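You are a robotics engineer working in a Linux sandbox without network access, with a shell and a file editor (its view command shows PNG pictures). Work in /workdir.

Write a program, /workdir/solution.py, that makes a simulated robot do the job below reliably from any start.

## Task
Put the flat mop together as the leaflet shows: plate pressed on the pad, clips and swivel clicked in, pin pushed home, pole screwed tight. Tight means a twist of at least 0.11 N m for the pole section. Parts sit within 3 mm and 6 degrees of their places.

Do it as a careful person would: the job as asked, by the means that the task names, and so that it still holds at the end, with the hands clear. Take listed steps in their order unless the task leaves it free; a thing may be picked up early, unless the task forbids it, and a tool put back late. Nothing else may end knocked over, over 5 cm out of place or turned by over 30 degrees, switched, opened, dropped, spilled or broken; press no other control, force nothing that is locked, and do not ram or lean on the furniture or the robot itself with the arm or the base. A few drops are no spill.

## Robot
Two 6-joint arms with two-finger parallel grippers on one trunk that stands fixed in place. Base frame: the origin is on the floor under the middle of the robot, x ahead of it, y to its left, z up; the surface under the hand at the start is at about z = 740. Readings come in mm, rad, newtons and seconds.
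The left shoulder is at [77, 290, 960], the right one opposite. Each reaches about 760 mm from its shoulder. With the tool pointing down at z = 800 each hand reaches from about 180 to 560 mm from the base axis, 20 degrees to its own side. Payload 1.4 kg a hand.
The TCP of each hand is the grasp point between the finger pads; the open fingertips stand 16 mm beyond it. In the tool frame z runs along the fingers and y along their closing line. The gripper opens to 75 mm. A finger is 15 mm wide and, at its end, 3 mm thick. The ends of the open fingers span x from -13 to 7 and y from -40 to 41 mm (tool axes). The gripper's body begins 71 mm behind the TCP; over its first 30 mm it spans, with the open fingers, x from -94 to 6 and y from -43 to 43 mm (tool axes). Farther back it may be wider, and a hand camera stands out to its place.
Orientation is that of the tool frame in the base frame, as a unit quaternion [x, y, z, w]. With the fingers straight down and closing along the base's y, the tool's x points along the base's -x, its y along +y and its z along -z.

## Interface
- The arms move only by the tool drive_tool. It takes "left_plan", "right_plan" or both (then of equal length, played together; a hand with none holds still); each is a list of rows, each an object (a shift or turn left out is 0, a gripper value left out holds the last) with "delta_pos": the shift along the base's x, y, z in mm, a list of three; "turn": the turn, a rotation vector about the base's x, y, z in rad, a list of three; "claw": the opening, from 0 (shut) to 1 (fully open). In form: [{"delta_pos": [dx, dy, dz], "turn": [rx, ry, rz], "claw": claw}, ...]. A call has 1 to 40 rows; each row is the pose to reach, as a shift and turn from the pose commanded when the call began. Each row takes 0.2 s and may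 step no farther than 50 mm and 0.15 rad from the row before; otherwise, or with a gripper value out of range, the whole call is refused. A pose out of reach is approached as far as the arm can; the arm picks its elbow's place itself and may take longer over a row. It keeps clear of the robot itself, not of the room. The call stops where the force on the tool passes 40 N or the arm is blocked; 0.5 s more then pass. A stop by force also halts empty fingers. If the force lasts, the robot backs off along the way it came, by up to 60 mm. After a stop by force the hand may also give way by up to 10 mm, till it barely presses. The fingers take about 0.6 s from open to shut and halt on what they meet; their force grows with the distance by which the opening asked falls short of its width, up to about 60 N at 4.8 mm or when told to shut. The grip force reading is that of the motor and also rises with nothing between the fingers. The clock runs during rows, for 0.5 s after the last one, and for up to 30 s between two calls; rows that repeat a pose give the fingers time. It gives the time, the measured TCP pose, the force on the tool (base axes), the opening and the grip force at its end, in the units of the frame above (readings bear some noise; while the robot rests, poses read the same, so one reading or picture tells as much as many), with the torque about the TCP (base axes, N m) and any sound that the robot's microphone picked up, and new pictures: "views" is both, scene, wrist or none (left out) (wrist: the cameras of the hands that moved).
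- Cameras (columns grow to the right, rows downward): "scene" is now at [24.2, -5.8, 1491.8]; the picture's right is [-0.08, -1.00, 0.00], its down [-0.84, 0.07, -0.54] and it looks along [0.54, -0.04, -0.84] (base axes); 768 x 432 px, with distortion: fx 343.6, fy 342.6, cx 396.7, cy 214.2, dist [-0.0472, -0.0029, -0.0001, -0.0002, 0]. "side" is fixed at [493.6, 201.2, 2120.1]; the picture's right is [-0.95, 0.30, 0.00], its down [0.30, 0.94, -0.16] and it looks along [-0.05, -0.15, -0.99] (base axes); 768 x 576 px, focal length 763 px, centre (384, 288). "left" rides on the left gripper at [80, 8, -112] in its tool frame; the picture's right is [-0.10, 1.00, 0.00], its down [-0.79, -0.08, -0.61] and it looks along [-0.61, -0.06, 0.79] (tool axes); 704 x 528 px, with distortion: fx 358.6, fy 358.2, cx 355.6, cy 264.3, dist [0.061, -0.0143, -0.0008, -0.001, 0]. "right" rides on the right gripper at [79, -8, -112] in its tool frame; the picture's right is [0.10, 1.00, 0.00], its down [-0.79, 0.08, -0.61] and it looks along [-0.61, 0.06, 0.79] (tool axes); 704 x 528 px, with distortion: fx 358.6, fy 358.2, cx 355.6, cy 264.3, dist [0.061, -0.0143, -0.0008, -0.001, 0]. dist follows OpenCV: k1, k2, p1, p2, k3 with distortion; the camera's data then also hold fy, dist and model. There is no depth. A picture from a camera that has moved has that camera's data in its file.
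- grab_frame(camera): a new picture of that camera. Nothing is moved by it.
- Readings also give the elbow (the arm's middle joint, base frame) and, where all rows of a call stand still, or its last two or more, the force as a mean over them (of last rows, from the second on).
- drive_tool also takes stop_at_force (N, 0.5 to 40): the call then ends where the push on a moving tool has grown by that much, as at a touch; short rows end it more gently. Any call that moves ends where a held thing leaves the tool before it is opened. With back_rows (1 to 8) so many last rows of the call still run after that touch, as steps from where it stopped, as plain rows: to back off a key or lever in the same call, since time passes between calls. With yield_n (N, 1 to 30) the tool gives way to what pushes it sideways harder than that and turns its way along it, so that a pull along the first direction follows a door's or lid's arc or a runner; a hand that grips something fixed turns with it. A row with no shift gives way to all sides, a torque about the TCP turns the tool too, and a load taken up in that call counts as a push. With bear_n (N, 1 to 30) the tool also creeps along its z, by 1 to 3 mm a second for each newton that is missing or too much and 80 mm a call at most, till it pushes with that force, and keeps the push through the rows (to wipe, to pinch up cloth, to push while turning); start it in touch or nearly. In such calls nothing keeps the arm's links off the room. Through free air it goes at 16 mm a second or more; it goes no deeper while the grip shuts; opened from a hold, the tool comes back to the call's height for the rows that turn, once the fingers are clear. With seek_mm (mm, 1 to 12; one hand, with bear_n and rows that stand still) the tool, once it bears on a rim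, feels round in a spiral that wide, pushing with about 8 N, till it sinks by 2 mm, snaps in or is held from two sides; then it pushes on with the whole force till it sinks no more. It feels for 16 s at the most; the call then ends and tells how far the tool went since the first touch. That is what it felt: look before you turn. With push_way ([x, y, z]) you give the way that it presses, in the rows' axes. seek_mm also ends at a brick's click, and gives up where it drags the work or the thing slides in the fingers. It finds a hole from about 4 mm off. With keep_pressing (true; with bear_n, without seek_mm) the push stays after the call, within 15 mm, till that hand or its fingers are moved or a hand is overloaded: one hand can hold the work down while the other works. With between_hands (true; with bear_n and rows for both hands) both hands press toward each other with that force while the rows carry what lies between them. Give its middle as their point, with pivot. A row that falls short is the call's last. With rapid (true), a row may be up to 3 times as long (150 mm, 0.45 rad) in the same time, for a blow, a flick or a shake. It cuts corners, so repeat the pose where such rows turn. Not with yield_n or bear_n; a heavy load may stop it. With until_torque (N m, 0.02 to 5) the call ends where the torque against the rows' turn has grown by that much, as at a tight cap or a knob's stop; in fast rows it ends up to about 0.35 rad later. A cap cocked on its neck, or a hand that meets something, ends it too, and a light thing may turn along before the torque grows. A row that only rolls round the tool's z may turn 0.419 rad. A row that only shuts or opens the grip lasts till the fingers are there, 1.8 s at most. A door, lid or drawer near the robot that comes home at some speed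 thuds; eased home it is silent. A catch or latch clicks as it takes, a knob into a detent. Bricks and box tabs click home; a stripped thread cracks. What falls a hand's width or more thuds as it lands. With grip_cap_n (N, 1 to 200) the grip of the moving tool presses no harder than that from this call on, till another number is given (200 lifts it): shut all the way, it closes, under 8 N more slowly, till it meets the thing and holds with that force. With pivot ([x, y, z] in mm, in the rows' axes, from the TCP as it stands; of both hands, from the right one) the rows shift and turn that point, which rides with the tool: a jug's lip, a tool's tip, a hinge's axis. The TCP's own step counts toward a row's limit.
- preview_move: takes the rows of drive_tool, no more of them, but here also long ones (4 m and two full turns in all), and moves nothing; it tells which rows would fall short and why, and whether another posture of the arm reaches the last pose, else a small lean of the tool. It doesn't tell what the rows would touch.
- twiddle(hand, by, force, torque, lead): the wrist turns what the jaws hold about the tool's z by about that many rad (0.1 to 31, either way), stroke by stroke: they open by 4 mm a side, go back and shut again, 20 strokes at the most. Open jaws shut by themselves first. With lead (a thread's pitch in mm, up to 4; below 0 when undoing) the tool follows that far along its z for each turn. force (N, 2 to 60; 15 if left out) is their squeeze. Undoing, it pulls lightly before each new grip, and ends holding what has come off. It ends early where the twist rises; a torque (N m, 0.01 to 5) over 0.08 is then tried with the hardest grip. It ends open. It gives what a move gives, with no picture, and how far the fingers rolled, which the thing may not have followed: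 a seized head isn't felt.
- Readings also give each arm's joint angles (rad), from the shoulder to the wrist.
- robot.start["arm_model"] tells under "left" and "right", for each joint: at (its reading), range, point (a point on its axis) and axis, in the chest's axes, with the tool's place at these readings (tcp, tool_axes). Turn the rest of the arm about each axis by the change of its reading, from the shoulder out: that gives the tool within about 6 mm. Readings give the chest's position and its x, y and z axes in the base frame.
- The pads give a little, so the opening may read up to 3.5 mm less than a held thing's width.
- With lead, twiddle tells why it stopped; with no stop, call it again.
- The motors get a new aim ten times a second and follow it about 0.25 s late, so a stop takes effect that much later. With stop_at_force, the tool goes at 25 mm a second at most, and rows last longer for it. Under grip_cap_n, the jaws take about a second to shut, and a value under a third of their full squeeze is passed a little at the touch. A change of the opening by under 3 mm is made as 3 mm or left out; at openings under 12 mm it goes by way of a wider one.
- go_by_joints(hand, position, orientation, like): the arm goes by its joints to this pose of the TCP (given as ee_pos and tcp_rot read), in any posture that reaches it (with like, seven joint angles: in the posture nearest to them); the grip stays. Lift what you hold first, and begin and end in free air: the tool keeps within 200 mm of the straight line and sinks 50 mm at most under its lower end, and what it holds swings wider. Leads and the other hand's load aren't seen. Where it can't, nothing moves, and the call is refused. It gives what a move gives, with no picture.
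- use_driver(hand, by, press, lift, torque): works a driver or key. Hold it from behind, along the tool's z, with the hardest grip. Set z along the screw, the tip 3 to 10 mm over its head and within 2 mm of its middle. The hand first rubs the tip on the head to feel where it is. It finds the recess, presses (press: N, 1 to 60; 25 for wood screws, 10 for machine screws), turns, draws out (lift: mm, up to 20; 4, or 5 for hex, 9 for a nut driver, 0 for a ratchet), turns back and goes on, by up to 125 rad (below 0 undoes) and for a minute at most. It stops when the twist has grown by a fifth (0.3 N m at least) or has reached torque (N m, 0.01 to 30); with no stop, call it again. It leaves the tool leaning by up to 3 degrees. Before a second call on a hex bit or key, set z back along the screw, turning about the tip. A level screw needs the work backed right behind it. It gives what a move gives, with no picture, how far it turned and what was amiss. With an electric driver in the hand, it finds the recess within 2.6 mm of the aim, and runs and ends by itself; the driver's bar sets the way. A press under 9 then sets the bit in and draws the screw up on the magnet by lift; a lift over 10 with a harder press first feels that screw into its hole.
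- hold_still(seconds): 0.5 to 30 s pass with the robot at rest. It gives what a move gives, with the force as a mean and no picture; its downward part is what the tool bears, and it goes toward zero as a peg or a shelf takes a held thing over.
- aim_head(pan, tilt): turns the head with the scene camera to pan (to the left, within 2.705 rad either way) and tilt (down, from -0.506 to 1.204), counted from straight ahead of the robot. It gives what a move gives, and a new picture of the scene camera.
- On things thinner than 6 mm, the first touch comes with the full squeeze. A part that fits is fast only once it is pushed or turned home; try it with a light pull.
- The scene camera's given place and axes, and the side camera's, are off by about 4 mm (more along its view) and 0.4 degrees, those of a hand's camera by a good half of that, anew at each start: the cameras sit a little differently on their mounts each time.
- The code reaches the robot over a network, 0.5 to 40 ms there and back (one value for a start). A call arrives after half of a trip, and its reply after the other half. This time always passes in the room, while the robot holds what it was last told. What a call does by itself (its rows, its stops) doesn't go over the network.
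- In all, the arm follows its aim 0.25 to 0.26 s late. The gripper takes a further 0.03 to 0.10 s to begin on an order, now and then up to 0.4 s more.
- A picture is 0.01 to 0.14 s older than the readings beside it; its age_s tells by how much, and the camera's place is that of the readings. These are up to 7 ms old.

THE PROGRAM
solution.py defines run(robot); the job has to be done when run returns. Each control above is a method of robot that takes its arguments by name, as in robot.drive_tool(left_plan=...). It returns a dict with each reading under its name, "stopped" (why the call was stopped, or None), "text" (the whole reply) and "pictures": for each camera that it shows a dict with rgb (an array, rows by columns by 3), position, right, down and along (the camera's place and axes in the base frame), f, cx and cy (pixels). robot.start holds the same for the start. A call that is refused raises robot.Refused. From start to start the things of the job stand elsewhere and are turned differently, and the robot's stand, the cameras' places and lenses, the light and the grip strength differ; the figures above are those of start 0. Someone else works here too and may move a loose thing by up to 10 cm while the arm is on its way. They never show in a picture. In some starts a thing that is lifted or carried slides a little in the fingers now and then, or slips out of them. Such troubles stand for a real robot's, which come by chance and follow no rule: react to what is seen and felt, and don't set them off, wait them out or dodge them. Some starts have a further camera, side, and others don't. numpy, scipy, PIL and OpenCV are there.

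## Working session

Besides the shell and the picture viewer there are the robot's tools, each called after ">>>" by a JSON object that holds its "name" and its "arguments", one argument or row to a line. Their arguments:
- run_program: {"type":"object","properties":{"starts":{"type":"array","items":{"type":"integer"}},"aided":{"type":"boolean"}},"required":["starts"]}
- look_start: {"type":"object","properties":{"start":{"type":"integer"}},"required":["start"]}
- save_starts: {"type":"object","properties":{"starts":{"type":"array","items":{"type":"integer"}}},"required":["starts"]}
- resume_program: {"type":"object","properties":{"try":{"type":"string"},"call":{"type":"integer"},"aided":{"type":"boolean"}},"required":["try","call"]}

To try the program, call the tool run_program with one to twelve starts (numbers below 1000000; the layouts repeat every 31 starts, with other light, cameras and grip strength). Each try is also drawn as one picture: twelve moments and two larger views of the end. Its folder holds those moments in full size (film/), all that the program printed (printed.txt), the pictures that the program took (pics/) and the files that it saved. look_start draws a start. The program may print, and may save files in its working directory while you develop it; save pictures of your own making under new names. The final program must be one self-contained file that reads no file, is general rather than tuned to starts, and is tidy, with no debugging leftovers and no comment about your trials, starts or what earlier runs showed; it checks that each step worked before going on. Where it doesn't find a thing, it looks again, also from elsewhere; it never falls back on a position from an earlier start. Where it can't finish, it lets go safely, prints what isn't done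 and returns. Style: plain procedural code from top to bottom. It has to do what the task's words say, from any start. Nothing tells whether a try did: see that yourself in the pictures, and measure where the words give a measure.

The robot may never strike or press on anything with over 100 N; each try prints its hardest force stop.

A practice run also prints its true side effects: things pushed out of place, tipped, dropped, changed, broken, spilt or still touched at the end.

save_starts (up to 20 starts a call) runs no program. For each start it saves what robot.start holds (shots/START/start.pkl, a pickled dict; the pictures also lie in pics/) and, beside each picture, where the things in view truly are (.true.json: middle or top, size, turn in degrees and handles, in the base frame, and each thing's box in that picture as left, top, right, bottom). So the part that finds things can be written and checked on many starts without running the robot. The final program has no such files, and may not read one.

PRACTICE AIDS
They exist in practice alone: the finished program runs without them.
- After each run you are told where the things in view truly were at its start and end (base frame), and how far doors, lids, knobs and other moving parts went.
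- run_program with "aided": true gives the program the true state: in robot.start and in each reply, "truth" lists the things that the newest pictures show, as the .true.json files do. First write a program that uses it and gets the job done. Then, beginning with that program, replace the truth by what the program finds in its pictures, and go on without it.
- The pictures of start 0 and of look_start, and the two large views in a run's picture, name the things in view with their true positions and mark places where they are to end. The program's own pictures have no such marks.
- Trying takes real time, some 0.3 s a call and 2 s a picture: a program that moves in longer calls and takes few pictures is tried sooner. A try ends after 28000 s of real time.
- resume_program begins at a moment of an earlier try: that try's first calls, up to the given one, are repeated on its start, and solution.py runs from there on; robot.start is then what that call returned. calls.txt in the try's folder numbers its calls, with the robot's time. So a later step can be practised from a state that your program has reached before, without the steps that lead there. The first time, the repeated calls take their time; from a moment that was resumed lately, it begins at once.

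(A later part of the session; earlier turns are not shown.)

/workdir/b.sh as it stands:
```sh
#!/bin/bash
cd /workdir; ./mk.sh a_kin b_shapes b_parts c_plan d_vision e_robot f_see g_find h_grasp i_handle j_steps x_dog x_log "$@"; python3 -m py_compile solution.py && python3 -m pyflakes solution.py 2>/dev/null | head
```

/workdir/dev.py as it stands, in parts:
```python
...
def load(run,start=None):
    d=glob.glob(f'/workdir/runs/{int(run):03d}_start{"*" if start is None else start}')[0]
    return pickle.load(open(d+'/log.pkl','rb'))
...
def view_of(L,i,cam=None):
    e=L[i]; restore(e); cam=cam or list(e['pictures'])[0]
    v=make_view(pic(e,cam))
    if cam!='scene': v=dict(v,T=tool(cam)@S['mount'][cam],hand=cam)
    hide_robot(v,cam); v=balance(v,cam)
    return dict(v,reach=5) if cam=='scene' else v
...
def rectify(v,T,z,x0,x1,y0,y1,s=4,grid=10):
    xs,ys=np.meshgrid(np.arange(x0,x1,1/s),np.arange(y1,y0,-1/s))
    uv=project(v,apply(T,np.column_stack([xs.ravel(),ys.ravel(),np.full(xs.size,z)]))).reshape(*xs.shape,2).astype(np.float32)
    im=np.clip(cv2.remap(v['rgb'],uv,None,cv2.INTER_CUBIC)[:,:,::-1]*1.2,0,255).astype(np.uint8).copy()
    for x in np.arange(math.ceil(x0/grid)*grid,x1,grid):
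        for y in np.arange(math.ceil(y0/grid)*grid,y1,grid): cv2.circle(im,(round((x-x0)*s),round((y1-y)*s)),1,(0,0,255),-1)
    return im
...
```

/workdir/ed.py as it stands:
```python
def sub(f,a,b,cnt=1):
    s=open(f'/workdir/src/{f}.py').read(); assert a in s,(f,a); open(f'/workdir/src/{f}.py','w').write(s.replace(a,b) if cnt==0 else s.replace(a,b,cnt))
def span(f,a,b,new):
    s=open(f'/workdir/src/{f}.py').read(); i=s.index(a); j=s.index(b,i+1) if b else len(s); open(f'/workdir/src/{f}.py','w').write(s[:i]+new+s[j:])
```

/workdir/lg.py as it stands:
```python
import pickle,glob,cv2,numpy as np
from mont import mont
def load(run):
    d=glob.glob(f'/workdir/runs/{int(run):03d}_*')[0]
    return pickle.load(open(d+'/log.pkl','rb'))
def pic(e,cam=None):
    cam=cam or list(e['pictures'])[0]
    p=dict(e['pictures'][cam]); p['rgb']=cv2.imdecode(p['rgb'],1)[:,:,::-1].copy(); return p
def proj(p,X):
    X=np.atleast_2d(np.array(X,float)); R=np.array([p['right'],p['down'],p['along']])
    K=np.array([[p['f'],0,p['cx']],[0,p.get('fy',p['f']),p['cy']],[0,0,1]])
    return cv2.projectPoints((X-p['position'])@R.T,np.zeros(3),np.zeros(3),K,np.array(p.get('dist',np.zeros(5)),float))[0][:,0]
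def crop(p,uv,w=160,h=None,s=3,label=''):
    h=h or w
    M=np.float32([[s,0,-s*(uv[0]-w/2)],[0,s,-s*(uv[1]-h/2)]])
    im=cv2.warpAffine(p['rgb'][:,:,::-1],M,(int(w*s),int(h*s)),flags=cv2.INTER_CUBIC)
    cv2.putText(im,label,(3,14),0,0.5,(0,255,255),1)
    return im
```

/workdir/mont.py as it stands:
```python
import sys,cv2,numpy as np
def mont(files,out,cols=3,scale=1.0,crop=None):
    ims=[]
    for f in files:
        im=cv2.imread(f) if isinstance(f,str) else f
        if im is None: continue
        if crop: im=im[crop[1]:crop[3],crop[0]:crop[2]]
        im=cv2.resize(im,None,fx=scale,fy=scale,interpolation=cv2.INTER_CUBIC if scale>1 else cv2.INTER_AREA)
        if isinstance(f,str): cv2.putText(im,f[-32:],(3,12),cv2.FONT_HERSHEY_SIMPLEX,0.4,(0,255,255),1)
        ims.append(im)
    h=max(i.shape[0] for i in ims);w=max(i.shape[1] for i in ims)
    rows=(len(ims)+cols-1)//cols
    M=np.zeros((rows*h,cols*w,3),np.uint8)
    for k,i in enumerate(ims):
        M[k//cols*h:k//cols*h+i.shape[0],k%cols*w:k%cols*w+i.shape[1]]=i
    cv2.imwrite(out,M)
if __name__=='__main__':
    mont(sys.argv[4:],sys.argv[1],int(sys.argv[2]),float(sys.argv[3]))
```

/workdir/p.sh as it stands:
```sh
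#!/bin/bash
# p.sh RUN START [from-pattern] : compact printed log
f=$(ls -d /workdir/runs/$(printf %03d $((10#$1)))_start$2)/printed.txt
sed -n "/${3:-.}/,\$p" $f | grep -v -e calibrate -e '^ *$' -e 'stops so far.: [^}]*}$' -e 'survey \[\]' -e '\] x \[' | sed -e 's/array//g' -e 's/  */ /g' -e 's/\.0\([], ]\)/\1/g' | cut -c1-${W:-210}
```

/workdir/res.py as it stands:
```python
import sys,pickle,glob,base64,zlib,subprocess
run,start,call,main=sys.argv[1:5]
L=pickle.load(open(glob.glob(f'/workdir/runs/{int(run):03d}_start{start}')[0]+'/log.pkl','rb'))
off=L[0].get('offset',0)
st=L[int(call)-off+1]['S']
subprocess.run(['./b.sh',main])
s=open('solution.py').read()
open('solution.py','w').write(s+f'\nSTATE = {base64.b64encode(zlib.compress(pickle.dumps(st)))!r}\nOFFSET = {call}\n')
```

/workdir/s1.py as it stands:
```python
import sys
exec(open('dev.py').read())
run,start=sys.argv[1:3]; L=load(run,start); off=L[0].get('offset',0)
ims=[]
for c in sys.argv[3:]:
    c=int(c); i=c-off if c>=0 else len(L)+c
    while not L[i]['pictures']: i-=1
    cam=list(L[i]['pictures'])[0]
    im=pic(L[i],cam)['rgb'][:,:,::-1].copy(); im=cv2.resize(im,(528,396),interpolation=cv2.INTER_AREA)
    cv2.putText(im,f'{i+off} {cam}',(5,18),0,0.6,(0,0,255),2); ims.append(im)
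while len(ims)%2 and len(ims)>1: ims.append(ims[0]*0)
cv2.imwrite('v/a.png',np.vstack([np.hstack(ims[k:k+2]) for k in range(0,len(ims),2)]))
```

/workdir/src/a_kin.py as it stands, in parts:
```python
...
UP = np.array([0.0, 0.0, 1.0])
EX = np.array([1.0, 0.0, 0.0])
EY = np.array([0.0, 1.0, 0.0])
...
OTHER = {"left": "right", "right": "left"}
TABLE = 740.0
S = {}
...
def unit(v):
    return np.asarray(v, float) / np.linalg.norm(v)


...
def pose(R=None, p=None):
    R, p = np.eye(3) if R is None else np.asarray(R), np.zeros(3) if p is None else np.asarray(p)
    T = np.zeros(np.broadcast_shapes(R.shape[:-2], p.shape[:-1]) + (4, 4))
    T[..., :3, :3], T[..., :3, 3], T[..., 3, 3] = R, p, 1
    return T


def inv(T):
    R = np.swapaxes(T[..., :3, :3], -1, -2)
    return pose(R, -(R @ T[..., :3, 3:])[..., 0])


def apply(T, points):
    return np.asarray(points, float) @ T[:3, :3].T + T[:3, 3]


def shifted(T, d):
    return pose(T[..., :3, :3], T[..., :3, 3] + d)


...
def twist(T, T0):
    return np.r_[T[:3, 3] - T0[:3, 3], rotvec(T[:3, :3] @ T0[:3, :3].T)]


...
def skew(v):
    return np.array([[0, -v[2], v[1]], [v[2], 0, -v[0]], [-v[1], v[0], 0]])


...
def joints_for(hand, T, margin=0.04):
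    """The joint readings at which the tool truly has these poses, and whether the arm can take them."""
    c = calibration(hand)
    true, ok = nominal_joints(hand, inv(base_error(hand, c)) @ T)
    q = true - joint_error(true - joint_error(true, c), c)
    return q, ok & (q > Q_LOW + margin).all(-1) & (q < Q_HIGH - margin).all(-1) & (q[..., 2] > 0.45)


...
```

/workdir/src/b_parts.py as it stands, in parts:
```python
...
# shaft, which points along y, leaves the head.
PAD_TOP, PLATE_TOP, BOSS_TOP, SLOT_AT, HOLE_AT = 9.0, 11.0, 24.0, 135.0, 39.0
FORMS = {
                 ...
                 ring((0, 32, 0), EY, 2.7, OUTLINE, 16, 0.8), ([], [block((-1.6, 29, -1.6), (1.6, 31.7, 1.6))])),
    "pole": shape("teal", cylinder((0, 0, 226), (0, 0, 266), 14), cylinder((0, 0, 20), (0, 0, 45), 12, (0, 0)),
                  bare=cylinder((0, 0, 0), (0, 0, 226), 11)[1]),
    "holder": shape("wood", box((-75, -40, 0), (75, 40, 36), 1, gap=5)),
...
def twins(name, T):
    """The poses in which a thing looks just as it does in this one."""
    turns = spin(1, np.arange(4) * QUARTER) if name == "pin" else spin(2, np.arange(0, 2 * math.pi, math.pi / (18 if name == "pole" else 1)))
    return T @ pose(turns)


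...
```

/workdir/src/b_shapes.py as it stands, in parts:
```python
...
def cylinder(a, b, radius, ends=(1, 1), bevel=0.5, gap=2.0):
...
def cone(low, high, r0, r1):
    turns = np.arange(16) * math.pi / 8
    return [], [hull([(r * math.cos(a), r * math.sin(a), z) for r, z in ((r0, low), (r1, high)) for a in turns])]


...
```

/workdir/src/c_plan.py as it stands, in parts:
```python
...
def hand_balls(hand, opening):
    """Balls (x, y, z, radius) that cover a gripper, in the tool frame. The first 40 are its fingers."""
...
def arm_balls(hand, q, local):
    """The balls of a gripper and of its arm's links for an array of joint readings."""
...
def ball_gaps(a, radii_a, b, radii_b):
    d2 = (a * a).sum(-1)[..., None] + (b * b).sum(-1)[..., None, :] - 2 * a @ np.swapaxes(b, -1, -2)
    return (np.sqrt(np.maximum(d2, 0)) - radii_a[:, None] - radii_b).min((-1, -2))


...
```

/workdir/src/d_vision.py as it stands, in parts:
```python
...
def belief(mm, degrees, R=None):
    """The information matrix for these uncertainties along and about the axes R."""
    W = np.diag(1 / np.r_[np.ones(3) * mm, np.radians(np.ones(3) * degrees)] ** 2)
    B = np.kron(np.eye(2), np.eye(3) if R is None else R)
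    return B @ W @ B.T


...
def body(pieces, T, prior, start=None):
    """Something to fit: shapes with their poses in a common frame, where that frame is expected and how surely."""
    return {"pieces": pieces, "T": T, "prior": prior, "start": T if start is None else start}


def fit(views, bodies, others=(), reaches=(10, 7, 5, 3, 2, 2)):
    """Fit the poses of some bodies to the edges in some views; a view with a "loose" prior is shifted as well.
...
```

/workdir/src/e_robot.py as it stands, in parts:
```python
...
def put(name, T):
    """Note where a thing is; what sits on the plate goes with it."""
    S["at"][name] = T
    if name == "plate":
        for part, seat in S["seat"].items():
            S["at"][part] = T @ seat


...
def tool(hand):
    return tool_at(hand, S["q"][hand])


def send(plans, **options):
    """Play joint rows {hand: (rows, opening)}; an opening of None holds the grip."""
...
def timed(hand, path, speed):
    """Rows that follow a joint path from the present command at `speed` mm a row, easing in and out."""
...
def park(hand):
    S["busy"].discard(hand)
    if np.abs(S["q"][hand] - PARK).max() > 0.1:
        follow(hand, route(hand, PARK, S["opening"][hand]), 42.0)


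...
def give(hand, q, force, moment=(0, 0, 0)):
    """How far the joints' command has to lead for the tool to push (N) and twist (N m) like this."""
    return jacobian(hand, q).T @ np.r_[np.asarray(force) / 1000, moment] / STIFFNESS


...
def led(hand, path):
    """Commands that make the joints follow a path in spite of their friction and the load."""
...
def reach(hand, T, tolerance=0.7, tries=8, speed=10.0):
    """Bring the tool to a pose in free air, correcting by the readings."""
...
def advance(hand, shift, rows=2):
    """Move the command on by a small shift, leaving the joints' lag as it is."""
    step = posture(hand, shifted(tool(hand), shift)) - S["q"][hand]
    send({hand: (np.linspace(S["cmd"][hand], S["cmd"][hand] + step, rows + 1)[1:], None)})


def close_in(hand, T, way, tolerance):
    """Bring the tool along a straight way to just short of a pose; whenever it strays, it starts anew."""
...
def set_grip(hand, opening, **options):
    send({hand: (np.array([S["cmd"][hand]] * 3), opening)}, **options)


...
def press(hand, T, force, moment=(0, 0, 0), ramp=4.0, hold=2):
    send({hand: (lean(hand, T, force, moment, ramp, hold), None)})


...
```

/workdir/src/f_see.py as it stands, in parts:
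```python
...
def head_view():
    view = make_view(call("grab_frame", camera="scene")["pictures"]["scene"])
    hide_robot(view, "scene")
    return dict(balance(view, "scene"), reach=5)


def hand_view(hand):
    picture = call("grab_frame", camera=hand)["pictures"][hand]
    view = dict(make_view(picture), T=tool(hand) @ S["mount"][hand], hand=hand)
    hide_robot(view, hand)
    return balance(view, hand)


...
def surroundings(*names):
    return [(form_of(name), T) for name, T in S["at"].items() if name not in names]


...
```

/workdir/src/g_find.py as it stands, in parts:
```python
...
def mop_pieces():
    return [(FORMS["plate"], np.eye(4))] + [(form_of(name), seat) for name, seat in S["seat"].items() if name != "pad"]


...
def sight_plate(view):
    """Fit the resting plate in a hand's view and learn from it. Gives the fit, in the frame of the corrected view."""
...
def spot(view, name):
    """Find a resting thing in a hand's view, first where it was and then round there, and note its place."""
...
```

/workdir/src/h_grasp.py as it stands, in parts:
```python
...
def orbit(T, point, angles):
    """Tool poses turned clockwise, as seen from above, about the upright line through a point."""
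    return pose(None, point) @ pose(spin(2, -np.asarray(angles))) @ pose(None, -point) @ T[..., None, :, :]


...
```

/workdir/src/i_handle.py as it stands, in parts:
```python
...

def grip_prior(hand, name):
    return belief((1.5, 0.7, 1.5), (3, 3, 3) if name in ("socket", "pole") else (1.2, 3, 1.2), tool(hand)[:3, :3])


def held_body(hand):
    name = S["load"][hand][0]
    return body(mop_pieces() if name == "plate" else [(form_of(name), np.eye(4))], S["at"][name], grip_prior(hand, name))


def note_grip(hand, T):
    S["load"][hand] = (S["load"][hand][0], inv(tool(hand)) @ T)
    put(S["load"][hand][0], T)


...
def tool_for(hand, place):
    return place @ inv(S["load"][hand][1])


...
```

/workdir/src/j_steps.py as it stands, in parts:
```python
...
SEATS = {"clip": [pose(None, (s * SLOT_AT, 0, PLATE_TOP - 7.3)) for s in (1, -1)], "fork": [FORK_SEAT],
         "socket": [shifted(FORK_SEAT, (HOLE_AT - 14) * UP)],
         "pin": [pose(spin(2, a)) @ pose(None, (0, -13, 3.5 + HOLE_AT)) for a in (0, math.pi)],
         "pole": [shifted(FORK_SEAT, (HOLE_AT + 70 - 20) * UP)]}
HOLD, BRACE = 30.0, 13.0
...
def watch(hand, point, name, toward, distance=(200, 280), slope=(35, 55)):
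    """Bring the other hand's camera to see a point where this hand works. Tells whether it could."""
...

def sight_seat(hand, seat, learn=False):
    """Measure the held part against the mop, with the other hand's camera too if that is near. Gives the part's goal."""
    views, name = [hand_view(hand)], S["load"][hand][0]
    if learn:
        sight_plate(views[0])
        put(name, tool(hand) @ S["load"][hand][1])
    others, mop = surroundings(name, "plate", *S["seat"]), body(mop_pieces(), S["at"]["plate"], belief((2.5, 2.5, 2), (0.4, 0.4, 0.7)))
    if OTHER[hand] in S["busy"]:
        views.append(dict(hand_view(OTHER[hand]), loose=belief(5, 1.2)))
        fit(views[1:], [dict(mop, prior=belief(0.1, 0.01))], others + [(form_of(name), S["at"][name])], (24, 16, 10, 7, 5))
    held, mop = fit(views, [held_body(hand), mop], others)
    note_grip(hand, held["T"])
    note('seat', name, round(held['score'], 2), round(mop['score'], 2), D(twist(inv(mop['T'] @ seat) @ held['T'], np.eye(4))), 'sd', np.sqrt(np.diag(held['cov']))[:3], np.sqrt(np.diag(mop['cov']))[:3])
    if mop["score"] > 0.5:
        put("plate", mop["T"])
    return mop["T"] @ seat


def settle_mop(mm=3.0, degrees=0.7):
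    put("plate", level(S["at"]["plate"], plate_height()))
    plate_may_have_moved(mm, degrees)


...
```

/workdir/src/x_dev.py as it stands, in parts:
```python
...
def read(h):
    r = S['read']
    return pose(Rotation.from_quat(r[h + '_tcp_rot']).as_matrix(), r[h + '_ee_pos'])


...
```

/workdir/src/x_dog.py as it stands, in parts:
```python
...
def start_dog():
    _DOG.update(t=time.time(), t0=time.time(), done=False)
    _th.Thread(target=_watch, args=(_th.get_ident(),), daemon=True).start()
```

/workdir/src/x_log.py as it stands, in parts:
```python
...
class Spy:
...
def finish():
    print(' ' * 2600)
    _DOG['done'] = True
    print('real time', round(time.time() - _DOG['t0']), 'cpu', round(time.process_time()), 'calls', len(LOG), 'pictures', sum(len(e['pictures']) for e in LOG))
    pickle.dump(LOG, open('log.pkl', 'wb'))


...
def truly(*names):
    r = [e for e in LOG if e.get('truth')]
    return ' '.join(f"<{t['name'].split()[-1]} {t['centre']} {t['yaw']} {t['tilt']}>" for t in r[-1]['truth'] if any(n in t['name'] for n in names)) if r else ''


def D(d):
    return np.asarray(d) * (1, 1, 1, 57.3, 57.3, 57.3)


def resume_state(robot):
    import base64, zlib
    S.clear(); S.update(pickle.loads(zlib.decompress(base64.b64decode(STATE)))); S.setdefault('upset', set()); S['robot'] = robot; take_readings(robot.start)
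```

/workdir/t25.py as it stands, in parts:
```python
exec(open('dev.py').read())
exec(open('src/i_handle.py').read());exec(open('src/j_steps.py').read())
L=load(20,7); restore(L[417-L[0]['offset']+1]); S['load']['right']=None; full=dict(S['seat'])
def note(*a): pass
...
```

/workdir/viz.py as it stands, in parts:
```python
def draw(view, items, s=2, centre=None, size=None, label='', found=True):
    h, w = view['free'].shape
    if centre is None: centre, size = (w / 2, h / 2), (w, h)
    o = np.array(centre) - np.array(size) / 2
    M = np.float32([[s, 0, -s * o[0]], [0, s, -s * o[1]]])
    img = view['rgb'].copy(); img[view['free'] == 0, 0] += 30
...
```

```bash
cd /workdir && W=200 ./p.sh 28 12 | head -30; rm -f v/a.png; python3 s1.py 28 12 453 -7 -5 -3 -1
```

```text
[438 t=557] STEP pole
[443 t=567] spot pole (0.79, 68, 9, ([-0.84, -3.28, -0.12, -0.21, -0.25, -0. ]))
[443 t=567] plan pole right final 28 tilts [60.23 60. ] [400.66 21.26 841.5 ]
[445 t=570] spot pole (0.86, 48, 9, ([-1.12, -2.41, -2.57, -0.05, -0.11, 0.03]))
[448 t=573] spot pole (0.58, 33, 9, ([ 5.35, -0.07, 0.23, -0.05, 0.89, -0.33]))
[452 t=577] at grasp [ 0.82 -0.44 0.5 -0. 0.02 -0.06]
[453 t=579] gripped pole 26.9 28
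[455 t=580] load pole 0.64 10 [ 0.73 -0.01 0.34 0.09 -1.2 -0.04]
[455 t=580] route 817 15 100 2
[457 t=585] load pole 0.58 9 [ 0.33 -0.01 0.17 -0.02 -0.18 0.08]
[457 t=585] STEP watch [ 29.9 33.07 36.2 82.14 33.82 -57.17] [2.]
[459 t=591] True
[460 t=591] <socket [391, 22, 819] 73 0> <section [391, 22, 1023] 13 1>
[461 t=597] True
[462 t=597] <socket [391, 22, 819] 73 0> <section [391, 23, 1023] 13 1>
[463 t=602] True
[464 t=602] <socket [391, 22, 819] 73 0> <section [391, 23, 1023] 13 1>
real time 45 cpu 3 calls 27 pictures 10
```

View /workdir/v/a.png

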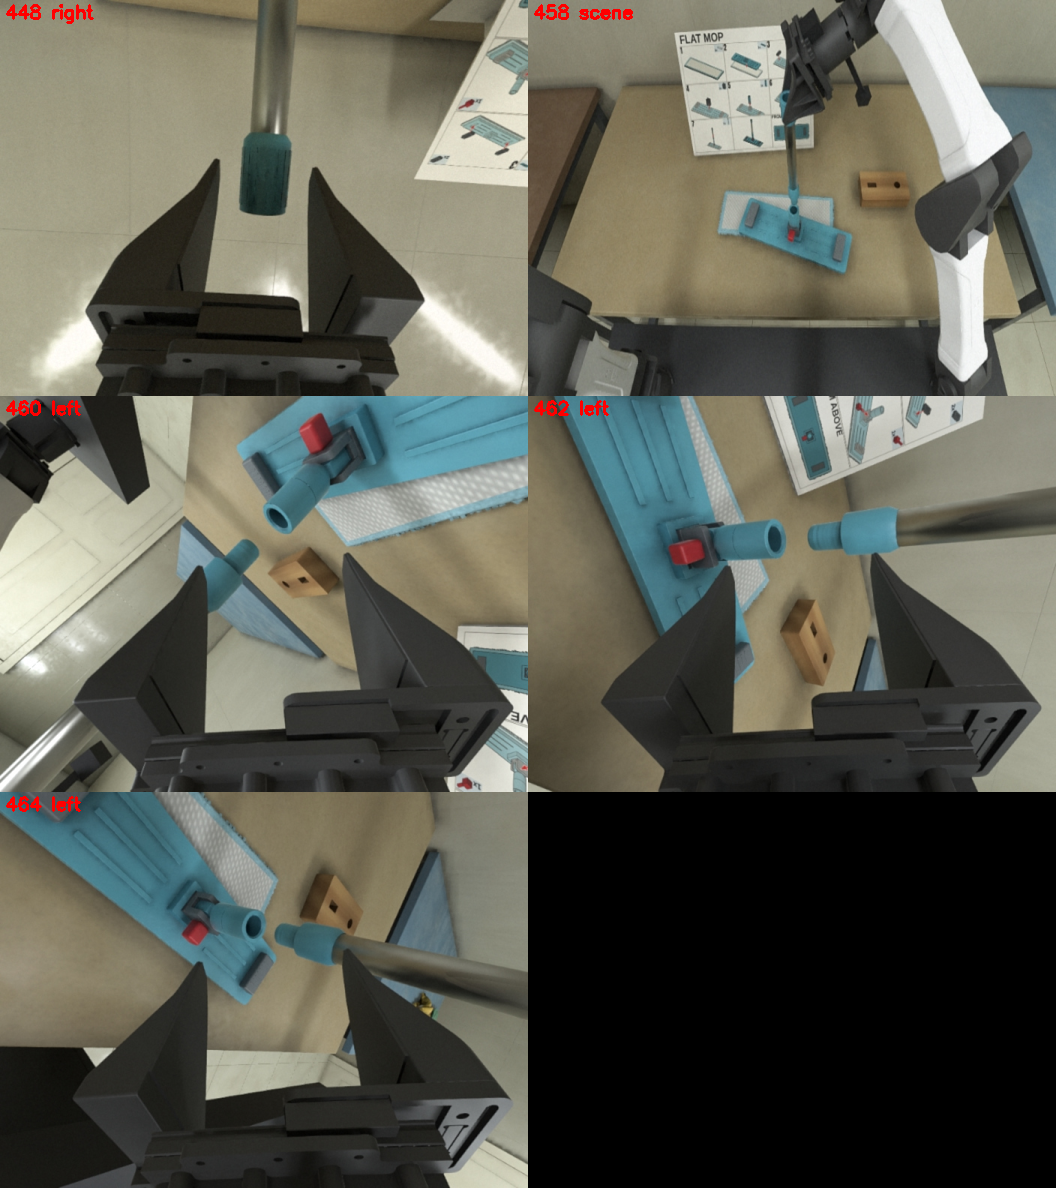

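```bash
cd /workdir && cat > u3.py <<'E'
exec(open('dev.py').read())
L=load(28,12); off=L[0]['offset']
ims=[]
for c in (460,462,464):
    v=view_of(L,c-off)
    mop=body(mop_pieces(),S['at']['plate'],belief(8,2))
    r=fit([v],[mop],surroundings('plate',*S['seat']),(24,16,10,7,5,3,2,2))[0]
    print(r['score'],r['T'][:3,3],r['T'][2,:3], (v['T'][:3,3]-r['T'][:3,3]))
    P=r['T']; d=unit((P[:3,3]-v['T'][:3,3])*(1,1,0))
    up=UP
    F=pose(np.column_stack([np.cross(d,up),up,-d]),apply(P,(0,0,112.5)))
    ims.append(rectify(v,F,0,-30,30,-30,110,6,5))
cv2.imwrite('v/a.png',np.hstack(ims))
E
rm -f v/a.png; python3 u3.py; sed -n 1,86p src/b_shapes.py
```

```text
0.6917671367757823 [397.    19.33 748.5 ] [-0.01  0.01  1.  ] [ -6.74 189.16 214.67]
0.7104600564273311 [398.59  17.87 746.68] [-0.01 -0.01  1.  ] [-152.23   84.76  226.84]
0.760958309072365 [399.22  20.51 746.53] [-0.02 -0.    1.  ] [-33.84 171.93 289.55]


# ---------------------------------------------------------------- shapes
# A shape is a set of convex solids and of edge samples. An edge sample has a core point, a tangent,
# a rounding radius, the normals of its two faces and a kind.

OUTLINE, BARREL, RIM, BORDER = 0, 1, 2, 3


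def hull(points):
    h = ConvexHull(np.asarray(points, float))
    return {"points": h.points[h.vertices], "planes": np.unique(h.equations.round(4), axis=0)}


def block(low, high):
    return hull([(x, y, z) for x in (low[0], high[0]) for y in (low[1], high[1]) for z in (low[2], high[2])])


def samples(a, b, gap):
    a, b = np.asarray(a, float), np.asarray(b, float)
    n = max(1, round(np.linalg.norm(b - a) / gap))
    return a + (b - a) * (0.5 + np.arange(n)[:, None]) / n


def edge(a, b, n1, n2, radius, kind, gap):
    t = unit(np.subtract(b, a))
    return [np.r_[p, t, n1, n2, radius, kind] for p in samples(a, b, gap)]


def box(low, high, bevel=0.0, corner=0.0, gap=2.0):
    """A box with rounded edges; `corner` leaves the rounded upright corners of a slab out."""
    low, high, E = np.array(low, float), np.array(high, float), np.eye(3)
    edges = []
    for k in range(2 if corner else 3):
        i, j = (k + 1) % 3, (k + 2) % 3
        for si in (-1, 1):
            for sj in (-1, 1):
                a, b = low + max(bevel, corner) + 0.5, high - max(bevel, corner) - 0.5
                a[i] = b[i] = high[i] - bevel if si > 0 else low[i] + bevel
                a[j] = b[j] = high[j] - bevel if sj > 0 else low[j] + bevel
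                edges += edge(a, b, si * E[i], sj * E[j], bevel, OUTLINE, gap)
    return edges, [block(low + 0.3 * bevel, high - 0.3 * bevel)]


def rim(centre, half_x, half_y, inward, gap=2.0, kind=RIM):
    """The edges of a level rectangle where a bright top face ends and something darker (or bluer) begins."""
    edges = []
    for n, t, d, w in ((EX, EY, half_x, half_y), (EY, EX, half_y, half_x)):
        for s in (-1, 1):
            c = np.asarray(centre, float) + s * d * n
            edges += edge(c - (w - 1.2) * t, c + (w - 1.2) * t, UP, -s * n if inward else s * n, 0, kind, gap)
    return edges, []


def ring(centre, axis, radius, kind, count, bevel=0.0):
    F = frame(axis, (0.6, 0.64, 0.48))
    edges = []
    for a in np.arange(count) * 2 * math.pi / count:
        out = F @ (math.cos(a), math.sin(a), 0)
        p = np.asarray(centre, float) + (radius - bevel) * out - bevel * F[:, 2]
        edges.append(np.r_[p, np.cross(F[:, 2], out), F[:, 2], -out if kind == RIM else out, bevel, kind])
    return edges, []


def cylinder(a, b, radius, ends=(1, 1), bevel=0.5, gap=2.0):
    a, b = np.array(a, float), np.array(b, float)
    t = unit(b - a)
    edges = [e for s in (1, -1) for e in edge((a + t, b - t)[::s][0], (a + t, b - t)[::s][1], t, t, radius, BARREL, gap)]
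    for c, n, wanted in ((a, -t, ends[0]), (b, t, ends[1])):
        if wanted:
            edges += ring(c, n, radius, OUTLINE, 32, bevel)[0]
    F = frame(t, (0.6, 0.64, 0.48))
    round_ = [F @ (math.cos(k * math.pi / 8), math.sin(k * math.pi / 8), 0) * radius for k in range(16)]
    return edges, [hull([c + o for c in (a, b) for o in round_])]


def cone(low, high, r0, r1):
    turns = np.arange(16) * math.pi / 8
    return [], [hull([(r * math.cos(a), r * math.sin(a), z) for r, z in ((r0, low), (r1, high)) for a in turns])]


def shape(colour, *pieces, bare=()):
    """`bare` solids belong to the thing but don't have its colour."""
    E, painted = np.array([e for p in pieces for e in p[0]]), [s for p in pieces for s in p[1]]
    return {"colour": colour, "painted": painted, "solids": painted + list(bare), "core": E[:, :3], "tangent": E[:, 3:6],
            "n1": E[:, 6:9], "n2": E[:, 9:12], "radius": E[:, 12], "kind": E[:, 13]}
```

View /workdir/v/a.png

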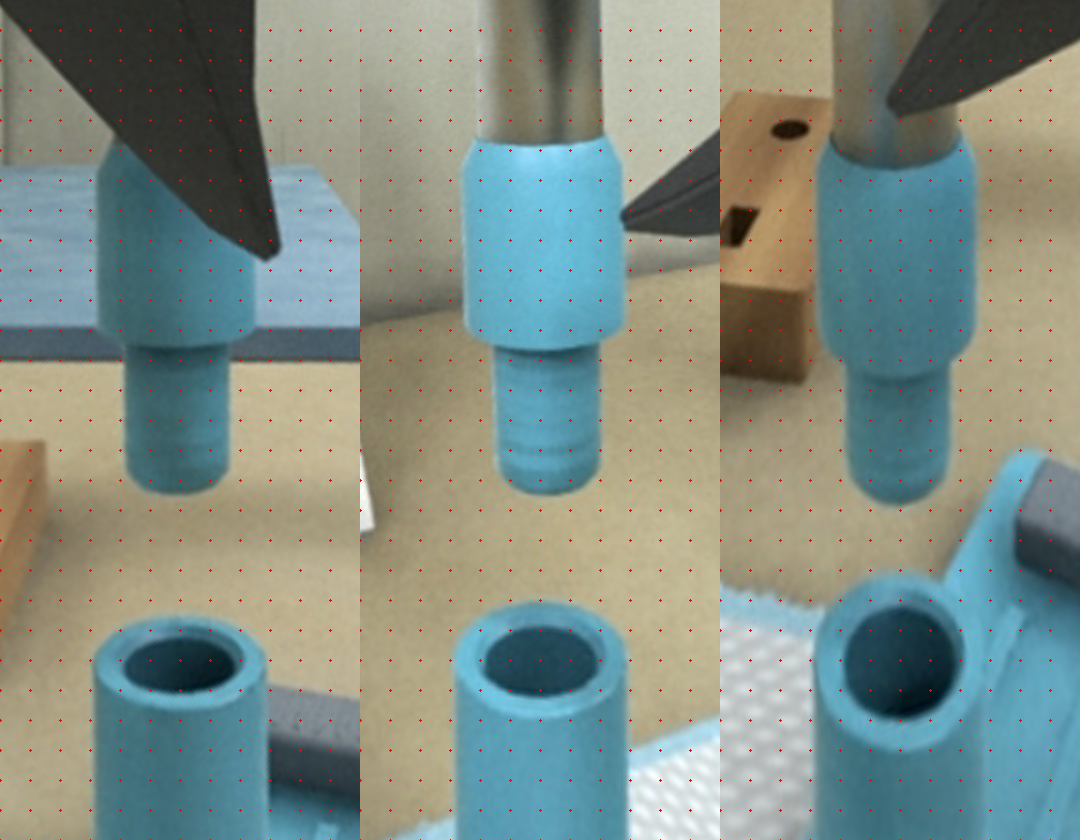

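```bash
cd /workdir && python3 - <<'E'
from ed import *
sub('b_parts','''cylinder((0, 0, 20), (0, 0, 45), 12, (0, 0)),
                  bare=cylinder((0, 0, 0), (0, 0, 226), 11)[1]),''','''cylinder((0, 0, 0), (0, 0, STUB), 8.8, (1, 0), 2),
                  cylinder((0, 0, STUB), (0, 0, 52), 13.4, (1, 0)), cone(52, 58, 13.4, 11.3),
                  bare=cylinder((0, 0, 58), (0, 0, 226), 10.8)[1]),''')
sub('b_parts','SLOT_AT, HOLE_AT = 9.0, 11.0, 24.0, 135.0, 39.0','SLOT_AT, HOLE_AT, STUB = 9.0, 11.0, 24.0, 135.0, 39.0, 26.0')
sub('j_steps','(HOLE_AT + 70 - 20) * UP','(HOLE_AT + 70 - STUB) * UP')
span('i_handle','def grip_prior','def held_body','''def grip_prior(hand, name):
    """How surely a held thing sits where it is thought to: it turns about the fingertips."""
    lever = np.eye(6)
    lever[:3, 3:] = -skew(apply(tool(hand), 7 * UP) - S["at"][name][:3, 3]) * (name != "plate")
    return lever.T @ belief((1.5, 0.7, 1.5), (3, 3, 3) if name in ("socket", "pole") else (1.2, 3, 1.2), tool(hand)[:3, :3]) @ lever


''')
span('j_steps','def sight_seat','def settle_mop','''def onlooker_view(hand):
    """The other hand's view of the mop, brought into line with where the mop is thought to be."""
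    view = dict(hand_view(OTHER[hand]), loose=belief(5, 1.2))
    fit([view], [body(mop_pieces(), S["at"]["plate"], belief(0.1, 0.01))], surroundings("plate", *S["seat"]), (24, 16, 10, 7, 5))
    return view


def sight_seat(hand, seat, learn=False, earlier=()):
    """Measure the held part against the mop, with the other hand's camera too if that is near. Gives the part's goal."""
    views, name = [hand_view(hand), *earlier], S["load"][hand][0]
    if learn:
        sight_plate(views[0])
        put(name, tool(hand) @ S["load"][hand][1])
    if OTHER[hand] in S["busy"]:
        views.append(onlooker_view(hand))
    mop = body(mop_pieces(), S["at"]["plate"], belief((2.5, 2.5, 2), (0.4, 0.4, 0.7)))
    held, mop = fit(views, [held_body(hand), mop], surroundings(name, "plate", *S["seat"]), (14, 10, 7, 5, 3, 2, 2))
    note_grip(hand, held["T"])
    note('seat', name, round(held['score'], 2), round(mop['score'], 2), D(twist(inv(mop['T'] @ seat) @ held['T'], np.eye(4))), 'sd', np.sqrt(np.diag(held['cov']))[:3], np.sqrt(np.diag(mop['cov']))[:3])
    if mop["score"] > 0.5:
        put("plate", mop["T"])
    return mop["T"] @ seat


''')
E
cat > src/e6.py <<'E'


def arc(hand, T, point, angle):
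    """The postures in which the tool goes round a point by an angle, as far as it can."""
    q, ok = joints_for(hand, orbit(T, point, np.linspace(0, angle, math.ceil(abs(angle) / 0.09) + 1)[1:]), 0.06)
    return q[:np.cumprod(ok).sum()]


def swing(hand, path, force=0 * UP, opening=None):
    rows = led(hand, path) + [give(hand, q, force) for q in path]
    send({hand: (np.vstack([timed(hand, rows[:1], 20.0), rows[1:], rows[-1]]), opening)})


def run(robot):
    start_dog(); robot = Spy(robot); resume_state(robot)
    try:
        hand = 'right'; other = 'left'
        seat = min(twins('pole', SEATS['pole'][0]), key=lambda T: np.abs(S['at']['plate'] @ T - S['at']['pole'])[:3, :3].sum())
        goal = S['at']['plate'] @ seat
        watch(hand, goal[:3, 3] + 35 * UP, "pole", -EY, (150, 200), (20, 35))
        first = onlooker_view(hand)
        watch(hand, goal[:3, 3] + 35 * UP, "pole", EX, (150, 200), (20, 35))
        goal = sight_seat(hand, seat, earlier=[first])
        note(truly('section', 'socket'))
        reach(hand, tool_for(hand, shifted(goal, (STUB + 13) * UP)), 1.5, 2)
        goal = sight_seat(hand, seat)
        close_in(hand, tool_for(hand, shifted(goal, STUB * UP)), -UP, 0.8)
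        for k in range(6):
            advance(hand, -5 * UP, 3)
            goal = sight_seat(hand, seat)
            note('down', S['force'][hand], truly('section', 'socket'))
        point = goal[:3, 3]
        press(hand, tool(hand), -4 * UP)
        goal = sight_seat(hand, seat)
        note('pressed', S['force'][hand], truly('section', 'socket'))
        start = tool(hand)
        for k in range(4):
            path = arc(hand, tool(hand), point, 2.2)
            swing(hand, path, -4 * UP)
            hand_view(other)
            note('stroke', len(path), S['force'][hand], S['torque'][hand], S['sounds'], np.degrees(path[-1] - S['q'][hand]), truly('section', 'socket'))
            if k == 0 or True:
                press(hand, tool(hand), 0 * UP)
                load = S['load'][hand]; S['load'][hand] = None
                set_grip(hand, 50.0)
                hand_view(hand); hand_view(other)
                note('open', truly('section', 'socket'))
                swing(hand, arc(hand, tool(hand), point, -2.2))
                hand_view(hand)
                note('back', truly('section', 'socket'))
                set_grip(hand, 0.0)
                note('grip', S['opening'][hand])
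    except Trouble as e:
        note('TROUBLE', e)
    finally:
        finish()
E
python3 res.py 28 12 457 e6
```

```text
(no output)
```

>>> {"name": "resume_program", "arguments": {
  "try": "028_start12",
  "call": 457,
  "aided": true
}}

```text
start 12: the program ran to its end; ended at 625 s after 38 calls; force stops 0; side effects: fm pole is still touched; picture: runs/029_start12/film.png
truly, at the start (base frame, mm): mop pad middle [452.0, 75.0, 744.0], turned -95.0 degrees; mop plate middle [289.0, -3.0, 752.0], turned -87.0 degrees; pole socket middle [346.0, -9.0, 763.0], turned -97.0 degrees; hinge pin middle [327.0, -307.0, 748.0], turned -143.0 degrees; end clip middle [348.0, 321.0, 751.0], turned 69.0 degrees; end clip middle [497.0, 478.0, 751.0], turned 103.0 degrees; swivel fork middle [459.0, 321.0, 753.0], turned -173.0 degrees; pole section middle [510.0, -300.0, 885.0], turned -89.0 degrees; mop parts holder middle [510.0, -260.0, 758.0], turned -89.0 degrees; mop leaflet middle [733.0, 176.0, 873.0], turned -86.0 degrees
truly, at the end (base frame, mm): mop pad middle [444.0, 80.0, 744.0], turned -93.0 degrees; mop plate middle [390.0, 23.0, 761.0], turned -107.0 degrees; pole socket middle [390.0, 23.0, 819.0], turned 71.0 degrees; hinge pin middle [381.0, 26.0, 791.0], turned -110.0 degrees; end clip middle [350.0, -106.0, 765.0], turned 73.0 degrees; end clip middle [430.0, 152.0, 765.0], turned 72.0 degrees; swivel fork middle [390.0, 23.0, 778.0], turned 73.0 degrees; pole section middle [391.0, 24.0, 979.0], turned -95.0 degrees; mop parts holder middle [510.0, -260.0, 758.0], turned -89.0 degrees; mop leaflet middle [733.0, 176.0, 873.0], turned -86.0 degrees
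                                                                                                                                                                                                                                                                                                                                                                                                                                                                                                                                                                                                                                                                                                                                                                                                                                                                                                                                                                                                                                                                                                                                                                                                                                                                                                                                                                                                                                                                                                                                                                                                                                                                                                                                                                                                                                                                                                                                                                                                                                                                                                                                                                                                                                                                                                                                                                                                                                                                                                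                                                           
real time 64 cpu 5 calls 39 pictures 20
```

```bash
cd /workdir && W=230 ./p.sh 29 12 | head -50
```

```text
[462 t=597] seat pole 0.8 0.67 [-2.29 -0.07 55.84 0.17 0.61 -0.1 ] sd [1.56 1.64 0.38] [1.78 1.81 0.5 ]
[462 t=597] <socket [391, 22, 819] 73 0> <section [391, 23, 1023] 13 1>
[465 t=598] seat pole 0.88 0.62 [-1.48 -1.44 35.25 0.01 0.93 0.42] sd [2.8 2. 0.4] [2.09 1.9 0.69]
[473 t=608] close_in 2 [ 0.28 -0.47 0. ] 1.9600138430309926
[476 t=609] seat pole 0.86 0.62 [ 1.62 1.25 22.76 0.3 -0.12 -0.08] sd [2.91 2.09 0.43] [2.09 1.91 0.75]
[476 t=609] down [3.3 1.1 1.3] <socket [390, 22, 819] 73 1> <section [388, 24, 992] 13 0>
[479 t=611] seat pole 0.82 0.6 [ 1.22 0.98 16.84 0.39 -0.07 -0.1 ] sd [2.96 2.2 0.37] [2.09 1.94 0.8 ]
[479 t=611] down [1.3 0.4 0.6] <socket [390, 23, 819] 73 2> <section [388, 24, 986] 13 0>
[482 t=612] seat pole 0.81 0.61 [ 0.87 0.72 12.62 0.18 0.07 -0.16] sd [2.99 2.38 0.28] [2.1 1.98 0.82]
[482 t=612] down [ 2. -0.3 0.5] <socket [390, 23, 819] 73 2> <section [389, 23, 982] 13 0>
[485 t=614] seat pole 0.84 0.6 [-0.77 -0.97 10.49 -0.51 0.41 -0.1 ] sd [2.94 2.37 0.3 ] [2.08 1.99 0.86]
[485 t=614] down [ 1.5 -0.9 2.4] <socket [389, 23, 819] 73 0> <section [388, 23, 980] 13 0>
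[488 t=616] seat pole 0.8 0.6 [-0.74 -0.93 10.72 -0.75 0.36 -0.24] sd [3.01 2.37 0.44] [2.11 1.99 0.88]
[488 t=616] down [2.8 0.7 3.8] <socket [389, 23, 819] 73 1> <section [388, 22, 980] 13 1>
[491 t=617] seat pole 0.8 0.59 [-1.11 -1.23 10.76 -1.25 0.6 -0.06] sd [2.97 2.36 0.44] [2.1 1.99 0.9 ]
[491 t=617] down [-2.2 0.4 2.2] <socket [389, 23, 819] 72 1> <section [387, 22, 980] 13 1>
[494 t=619] seat pole 0.82 0.58 [-1.23 -1.37 10.48 -1.35 0.68 -0.23] sd [2.97 2.37 0.45] [2.1 1.99 0.92]
[494 t=619] pressed [-0.8 0. 4.7] <socket [389, 23, 819] 72 1> <section [387, 22, 980] 13 1>
[495 t=625] REPLY drive_tool None {'right hand out of reach, approached as far as the arm can': 'row 24 (row 24: the arm would meet the other arm; short by 1 mm and 0.052 rad)'}
[495 t=625] TROUBLE row 24 (row 24: the arm would meet the other arm; short by 1 mm and 0.052 rad)
real time 64 cpu 5 calls 39 pictures 20
```

```bash
cd /workdir && sed -n '/^def obstacles/,/^def straight/p' src/c_plan.py | head -120
```

```text
def obstacles(skip=()):
    found = [(s["planes"], s["points"]) for s in FIXTURES]
    for name, T in S["at"].items():
        if name not in skip and not ("plate" in skip and name in S["seat"]):
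            for s in form_of(name)["solids"]:
                N = s["planes"][:, :3] @ T[:3, :3].T
                found.append((np.column_stack([N, s["planes"][:, 3] - N @ T[:3, 3]]), apply(T, s["points"])))
    return found


def gaps(centres, radii, things, near=45.0):
    """The least distance between each set of balls and some convex things, up to `near`."""
    least = np.full(len(centres), near)
    low, high = (centres - radii[:, None]).min(1) - near, (centres + radii[:, None]).max(1) + near
    for planes, points in things:
        close = np.flatnonzero((low < points.max(0)).all(1) & (high > points.min(0)).all(1))
        if len(close):
            d = (centres[close].astype(np.float32) @ planes[:, :3].T.astype(np.float32) + planes[:, 3].astype(np.float32)).max(2)
            least[close] = np.minimum(least[close], (d - radii).min(1))
    return least


def ball_gaps(a, radii_a, b, radii_b):
    d2 = (a * a).sum(-1)[..., None] + (b * b).sum(-1)[..., None, :] - 2 * a @ np.swapaxes(b, -1, -2)
    return (np.sqrt(np.maximum(d2, 0)) - radii_a[:, None] - radii_b).min((-1, -2))


def clearance(hand, q, opening, load=None, skip=(), floor=TABLE, alone=False):
    """How far an arm and its load stay from everything else, for an array of joint readings."""
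    q = np.atleast_2d(q)
    local = hand_balls(hand, opening)
    count = len(local)
    if load is not None:
        local, skip = np.vstack([local, load_balls(*load)]), (*skip, load[0])
    centres, radii = arm_balls(hand, q, local)
    moving, bulky = slice(0, -5), np.r_[40:count]
    least = np.minimum(gaps(centres[:, moving], radii[moving], obstacles(skip)), (centres[..., 2] - radii).min(1) - floor)
    T = chain(hand, q)[4]
    unbent = local[:count, :3] @ T[:, :3, :3].transpose(0, 2, 1) + T[:, None, :3, 3]
    least = np.minimum(least, gaps(unbent, radii[:count] + 10, [(SHELF["planes"], SHELF["points"])]))
    column = arm_base(hand) + calibration(hand)[:3] - np.outer((0, 40, 80), UP)
    own = np.concatenate([centres[:, -5:], np.broadcast_to(column, (len(q), 3, 3))], 1)
    least = np.minimum(least, ball_gaps(centres[:, :len(local)], radii[:len(local)], own, np.r_[radii[-5:], 45, 45, 45]))
    if not alone:
        other = OTHER[hand]
        theirs, their_radii = arm_balls(other, S["q"][other][None], hand_balls(other, S["opening"][other])[np.r_[0:40:3, 40:83]])
        close = np.flatnonzero(ball_gaps(centres[:, bulky[-7:]], radii[bulky[-7:]], theirs[0], their_radii) < 330)
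        least[close] = np.minimum(least[close], ball_gaps(centres[close], radii, theirs[0], their_radii) - 34)
    return least


def between(a, b, step=0.03):
    return np.linspace(a, b, max(2, math.ceil(np.abs((b - a) * (1, 1, 1, 0.7, 0.6, 0.5)).max() / step) + 1))


def straight(hand, A, B, step=8.0):
```

```bash
cd /workdir && python3 - <<'E'
from ed import *
span('c_plan','    if not alone:\n        other = OTHER','    return least\n\n\ndef between','''    other = OTHER[hand]
    for posture_ in () if alone else (S["q"][other], *sweep):
        theirs, their_radii = arm_balls(other, posture_[None], hand_balls(other, S["opening"][other])[np.r_[0:40:3, 40:83]])
        close = np.flatnonzero(ball_gaps(centres[:, bulky[-7:]], radii[bulky[-7:]], theirs[0], their_radii) < 330)
        least[close] = np.minimum(least[close], ball_gaps(centres[close], radii, theirs[0], their_radii) - 34)
''')
sub('c_plan','floor=TABLE, alone=False):\n    """How far an arm and its load stay from everything else, for an array of joint readings."""','floor=TABLE, alone=False, sweep=()):\n    """How far an arm and its load stay from everything else, also from the postures that the other arm will sweep."""')
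span('e6','def run',None,'''def run(robot):
    start_dog(); robot = Spy(robot); resume_state(robot)
    try:
        hand = 'right'; other = 'left'
        S['busy'].discard(other); park(other)
        point = S['at']['socket'][:3, 3]
        for k in range(14):
            path = arc(hand, tool(hand), point, 2.2)
            for part in np.array_split(path, 1 if k < 7 else 3):
                swing(hand, part, -3 * UP)
                head_view()
                note('stroke', k, len(part), S['force'][hand], S['torque'][hand], S['sounds'], np.degrees(part[-1] - S['q'][hand]).round(1), truly('section', 'socket', 'plate'))
            press(hand, tool(hand), 0 * UP)
            S['load'][hand] = None
            set_grip(hand, 56.0)
            hand_view(hand)
            swing(hand, arc(hand, tool(hand), point, -2.2))
            head_view()
            r = spot(hand_view(hand), 'pole')
            note('back', truly('section', 'socket', 'plate'), r and apply(inv(tool(hand)) @ r['T'], 239 * UP))
            if r:
                c = apply(r['T'], 239 * UP)
                reach(hand, shifted(tool(hand), c - apply(tool(hand), 7 * UP)), 1.0, 3)
                point = apply(tool(hand), 7 * UP)
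            set_grip(hand, 0.0)
            note('grip', S['opening'][hand], point)
    except Trouble as e:
        note('TROUBLE', e)
    finally:
        finish()
''')
E
python3 res.py 29 12 494 e6
```

```text
(no output)
```

>>> {"name": "resume_program", "arguments": {
  "try": "029_start12",
  "call": 494,
  "aided": true
}}

```text
start 12: the program ran to its end; ended at 799 s after 107 calls; force stops 0; side effects: fm pole is still touched; picture: runs/030_start12/film.png
truly, at the start (base frame, mm): mop pad middle [452.0, 75.0, 744.0], turned -95.0 degrees; mop plate middle [289.0, -3.0, 752.0], turned -87.0 degrees; pole socket middle [346.0, -9.0, 763.0], turned -97.0 degrees; hinge pin middle [327.0, -307.0, 748.0], turned -143.0 degrees; end clip middle [348.0, 321.0, 751.0], turned 69.0 degrees; end clip middle [497.0, 478.0, 751.0], turned 103.0 degrees; swivel fork middle [459.0, 321.0, 753.0], turned -173.0 degrees; pole section middle [510.0, -300.0, 885.0], turned -89.0 degrees; mop parts holder middle [510.0, -260.0, 758.0], turned -89.0 degrees; mop leaflet middle [733.0, 176.0, 873.0], turned -86.0 degrees
truly, at the end (base frame, mm): mop pad middle [488.0, 23.0, 750.0], turned -130.0 degrees; mop plate middle [410.0, 10.0, 762.0], turned -144.0 degrees; pole socket middle [406.0, 15.0, 820.0], turned 36.0 degrees; hinge pin middle [402.0, 19.0, 791.0], turned -143.0 degrees; end clip middle [301.0, -69.0, 762.0], turned 36.0 degrees; end clip middle [518.0, 91.0, 769.0], turned 36.0 degrees; swivel fork middle [409.0, 11.0, 778.0], turned 36.0 degrees; pole section middle [395.0, 33.0, 967.0], turned -22.0 degrees; mop parts holder middle [510.0, -260.0, 758.0], turned -89.0 degrees; mop leaflet middle [734.0, 176.0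, 873.0], turned -86.0 degrees
                                                                                                                                                                                                                                                                                                                                                                                                                                                                                                                                                                                                                                                                                                                                                                                                                                                                                                                                                                                                                                                                                                                                                                                                                                                                                                                                                                                                                                                                                                                                                                                                                                                                                                                                                                                                                                                                                                                                                                                                                                                                                                                                                                                                                                                                                                                                                                                                                                                                 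                                                                                        
real time 225 cpu 3 calls 108 pictures 41
```

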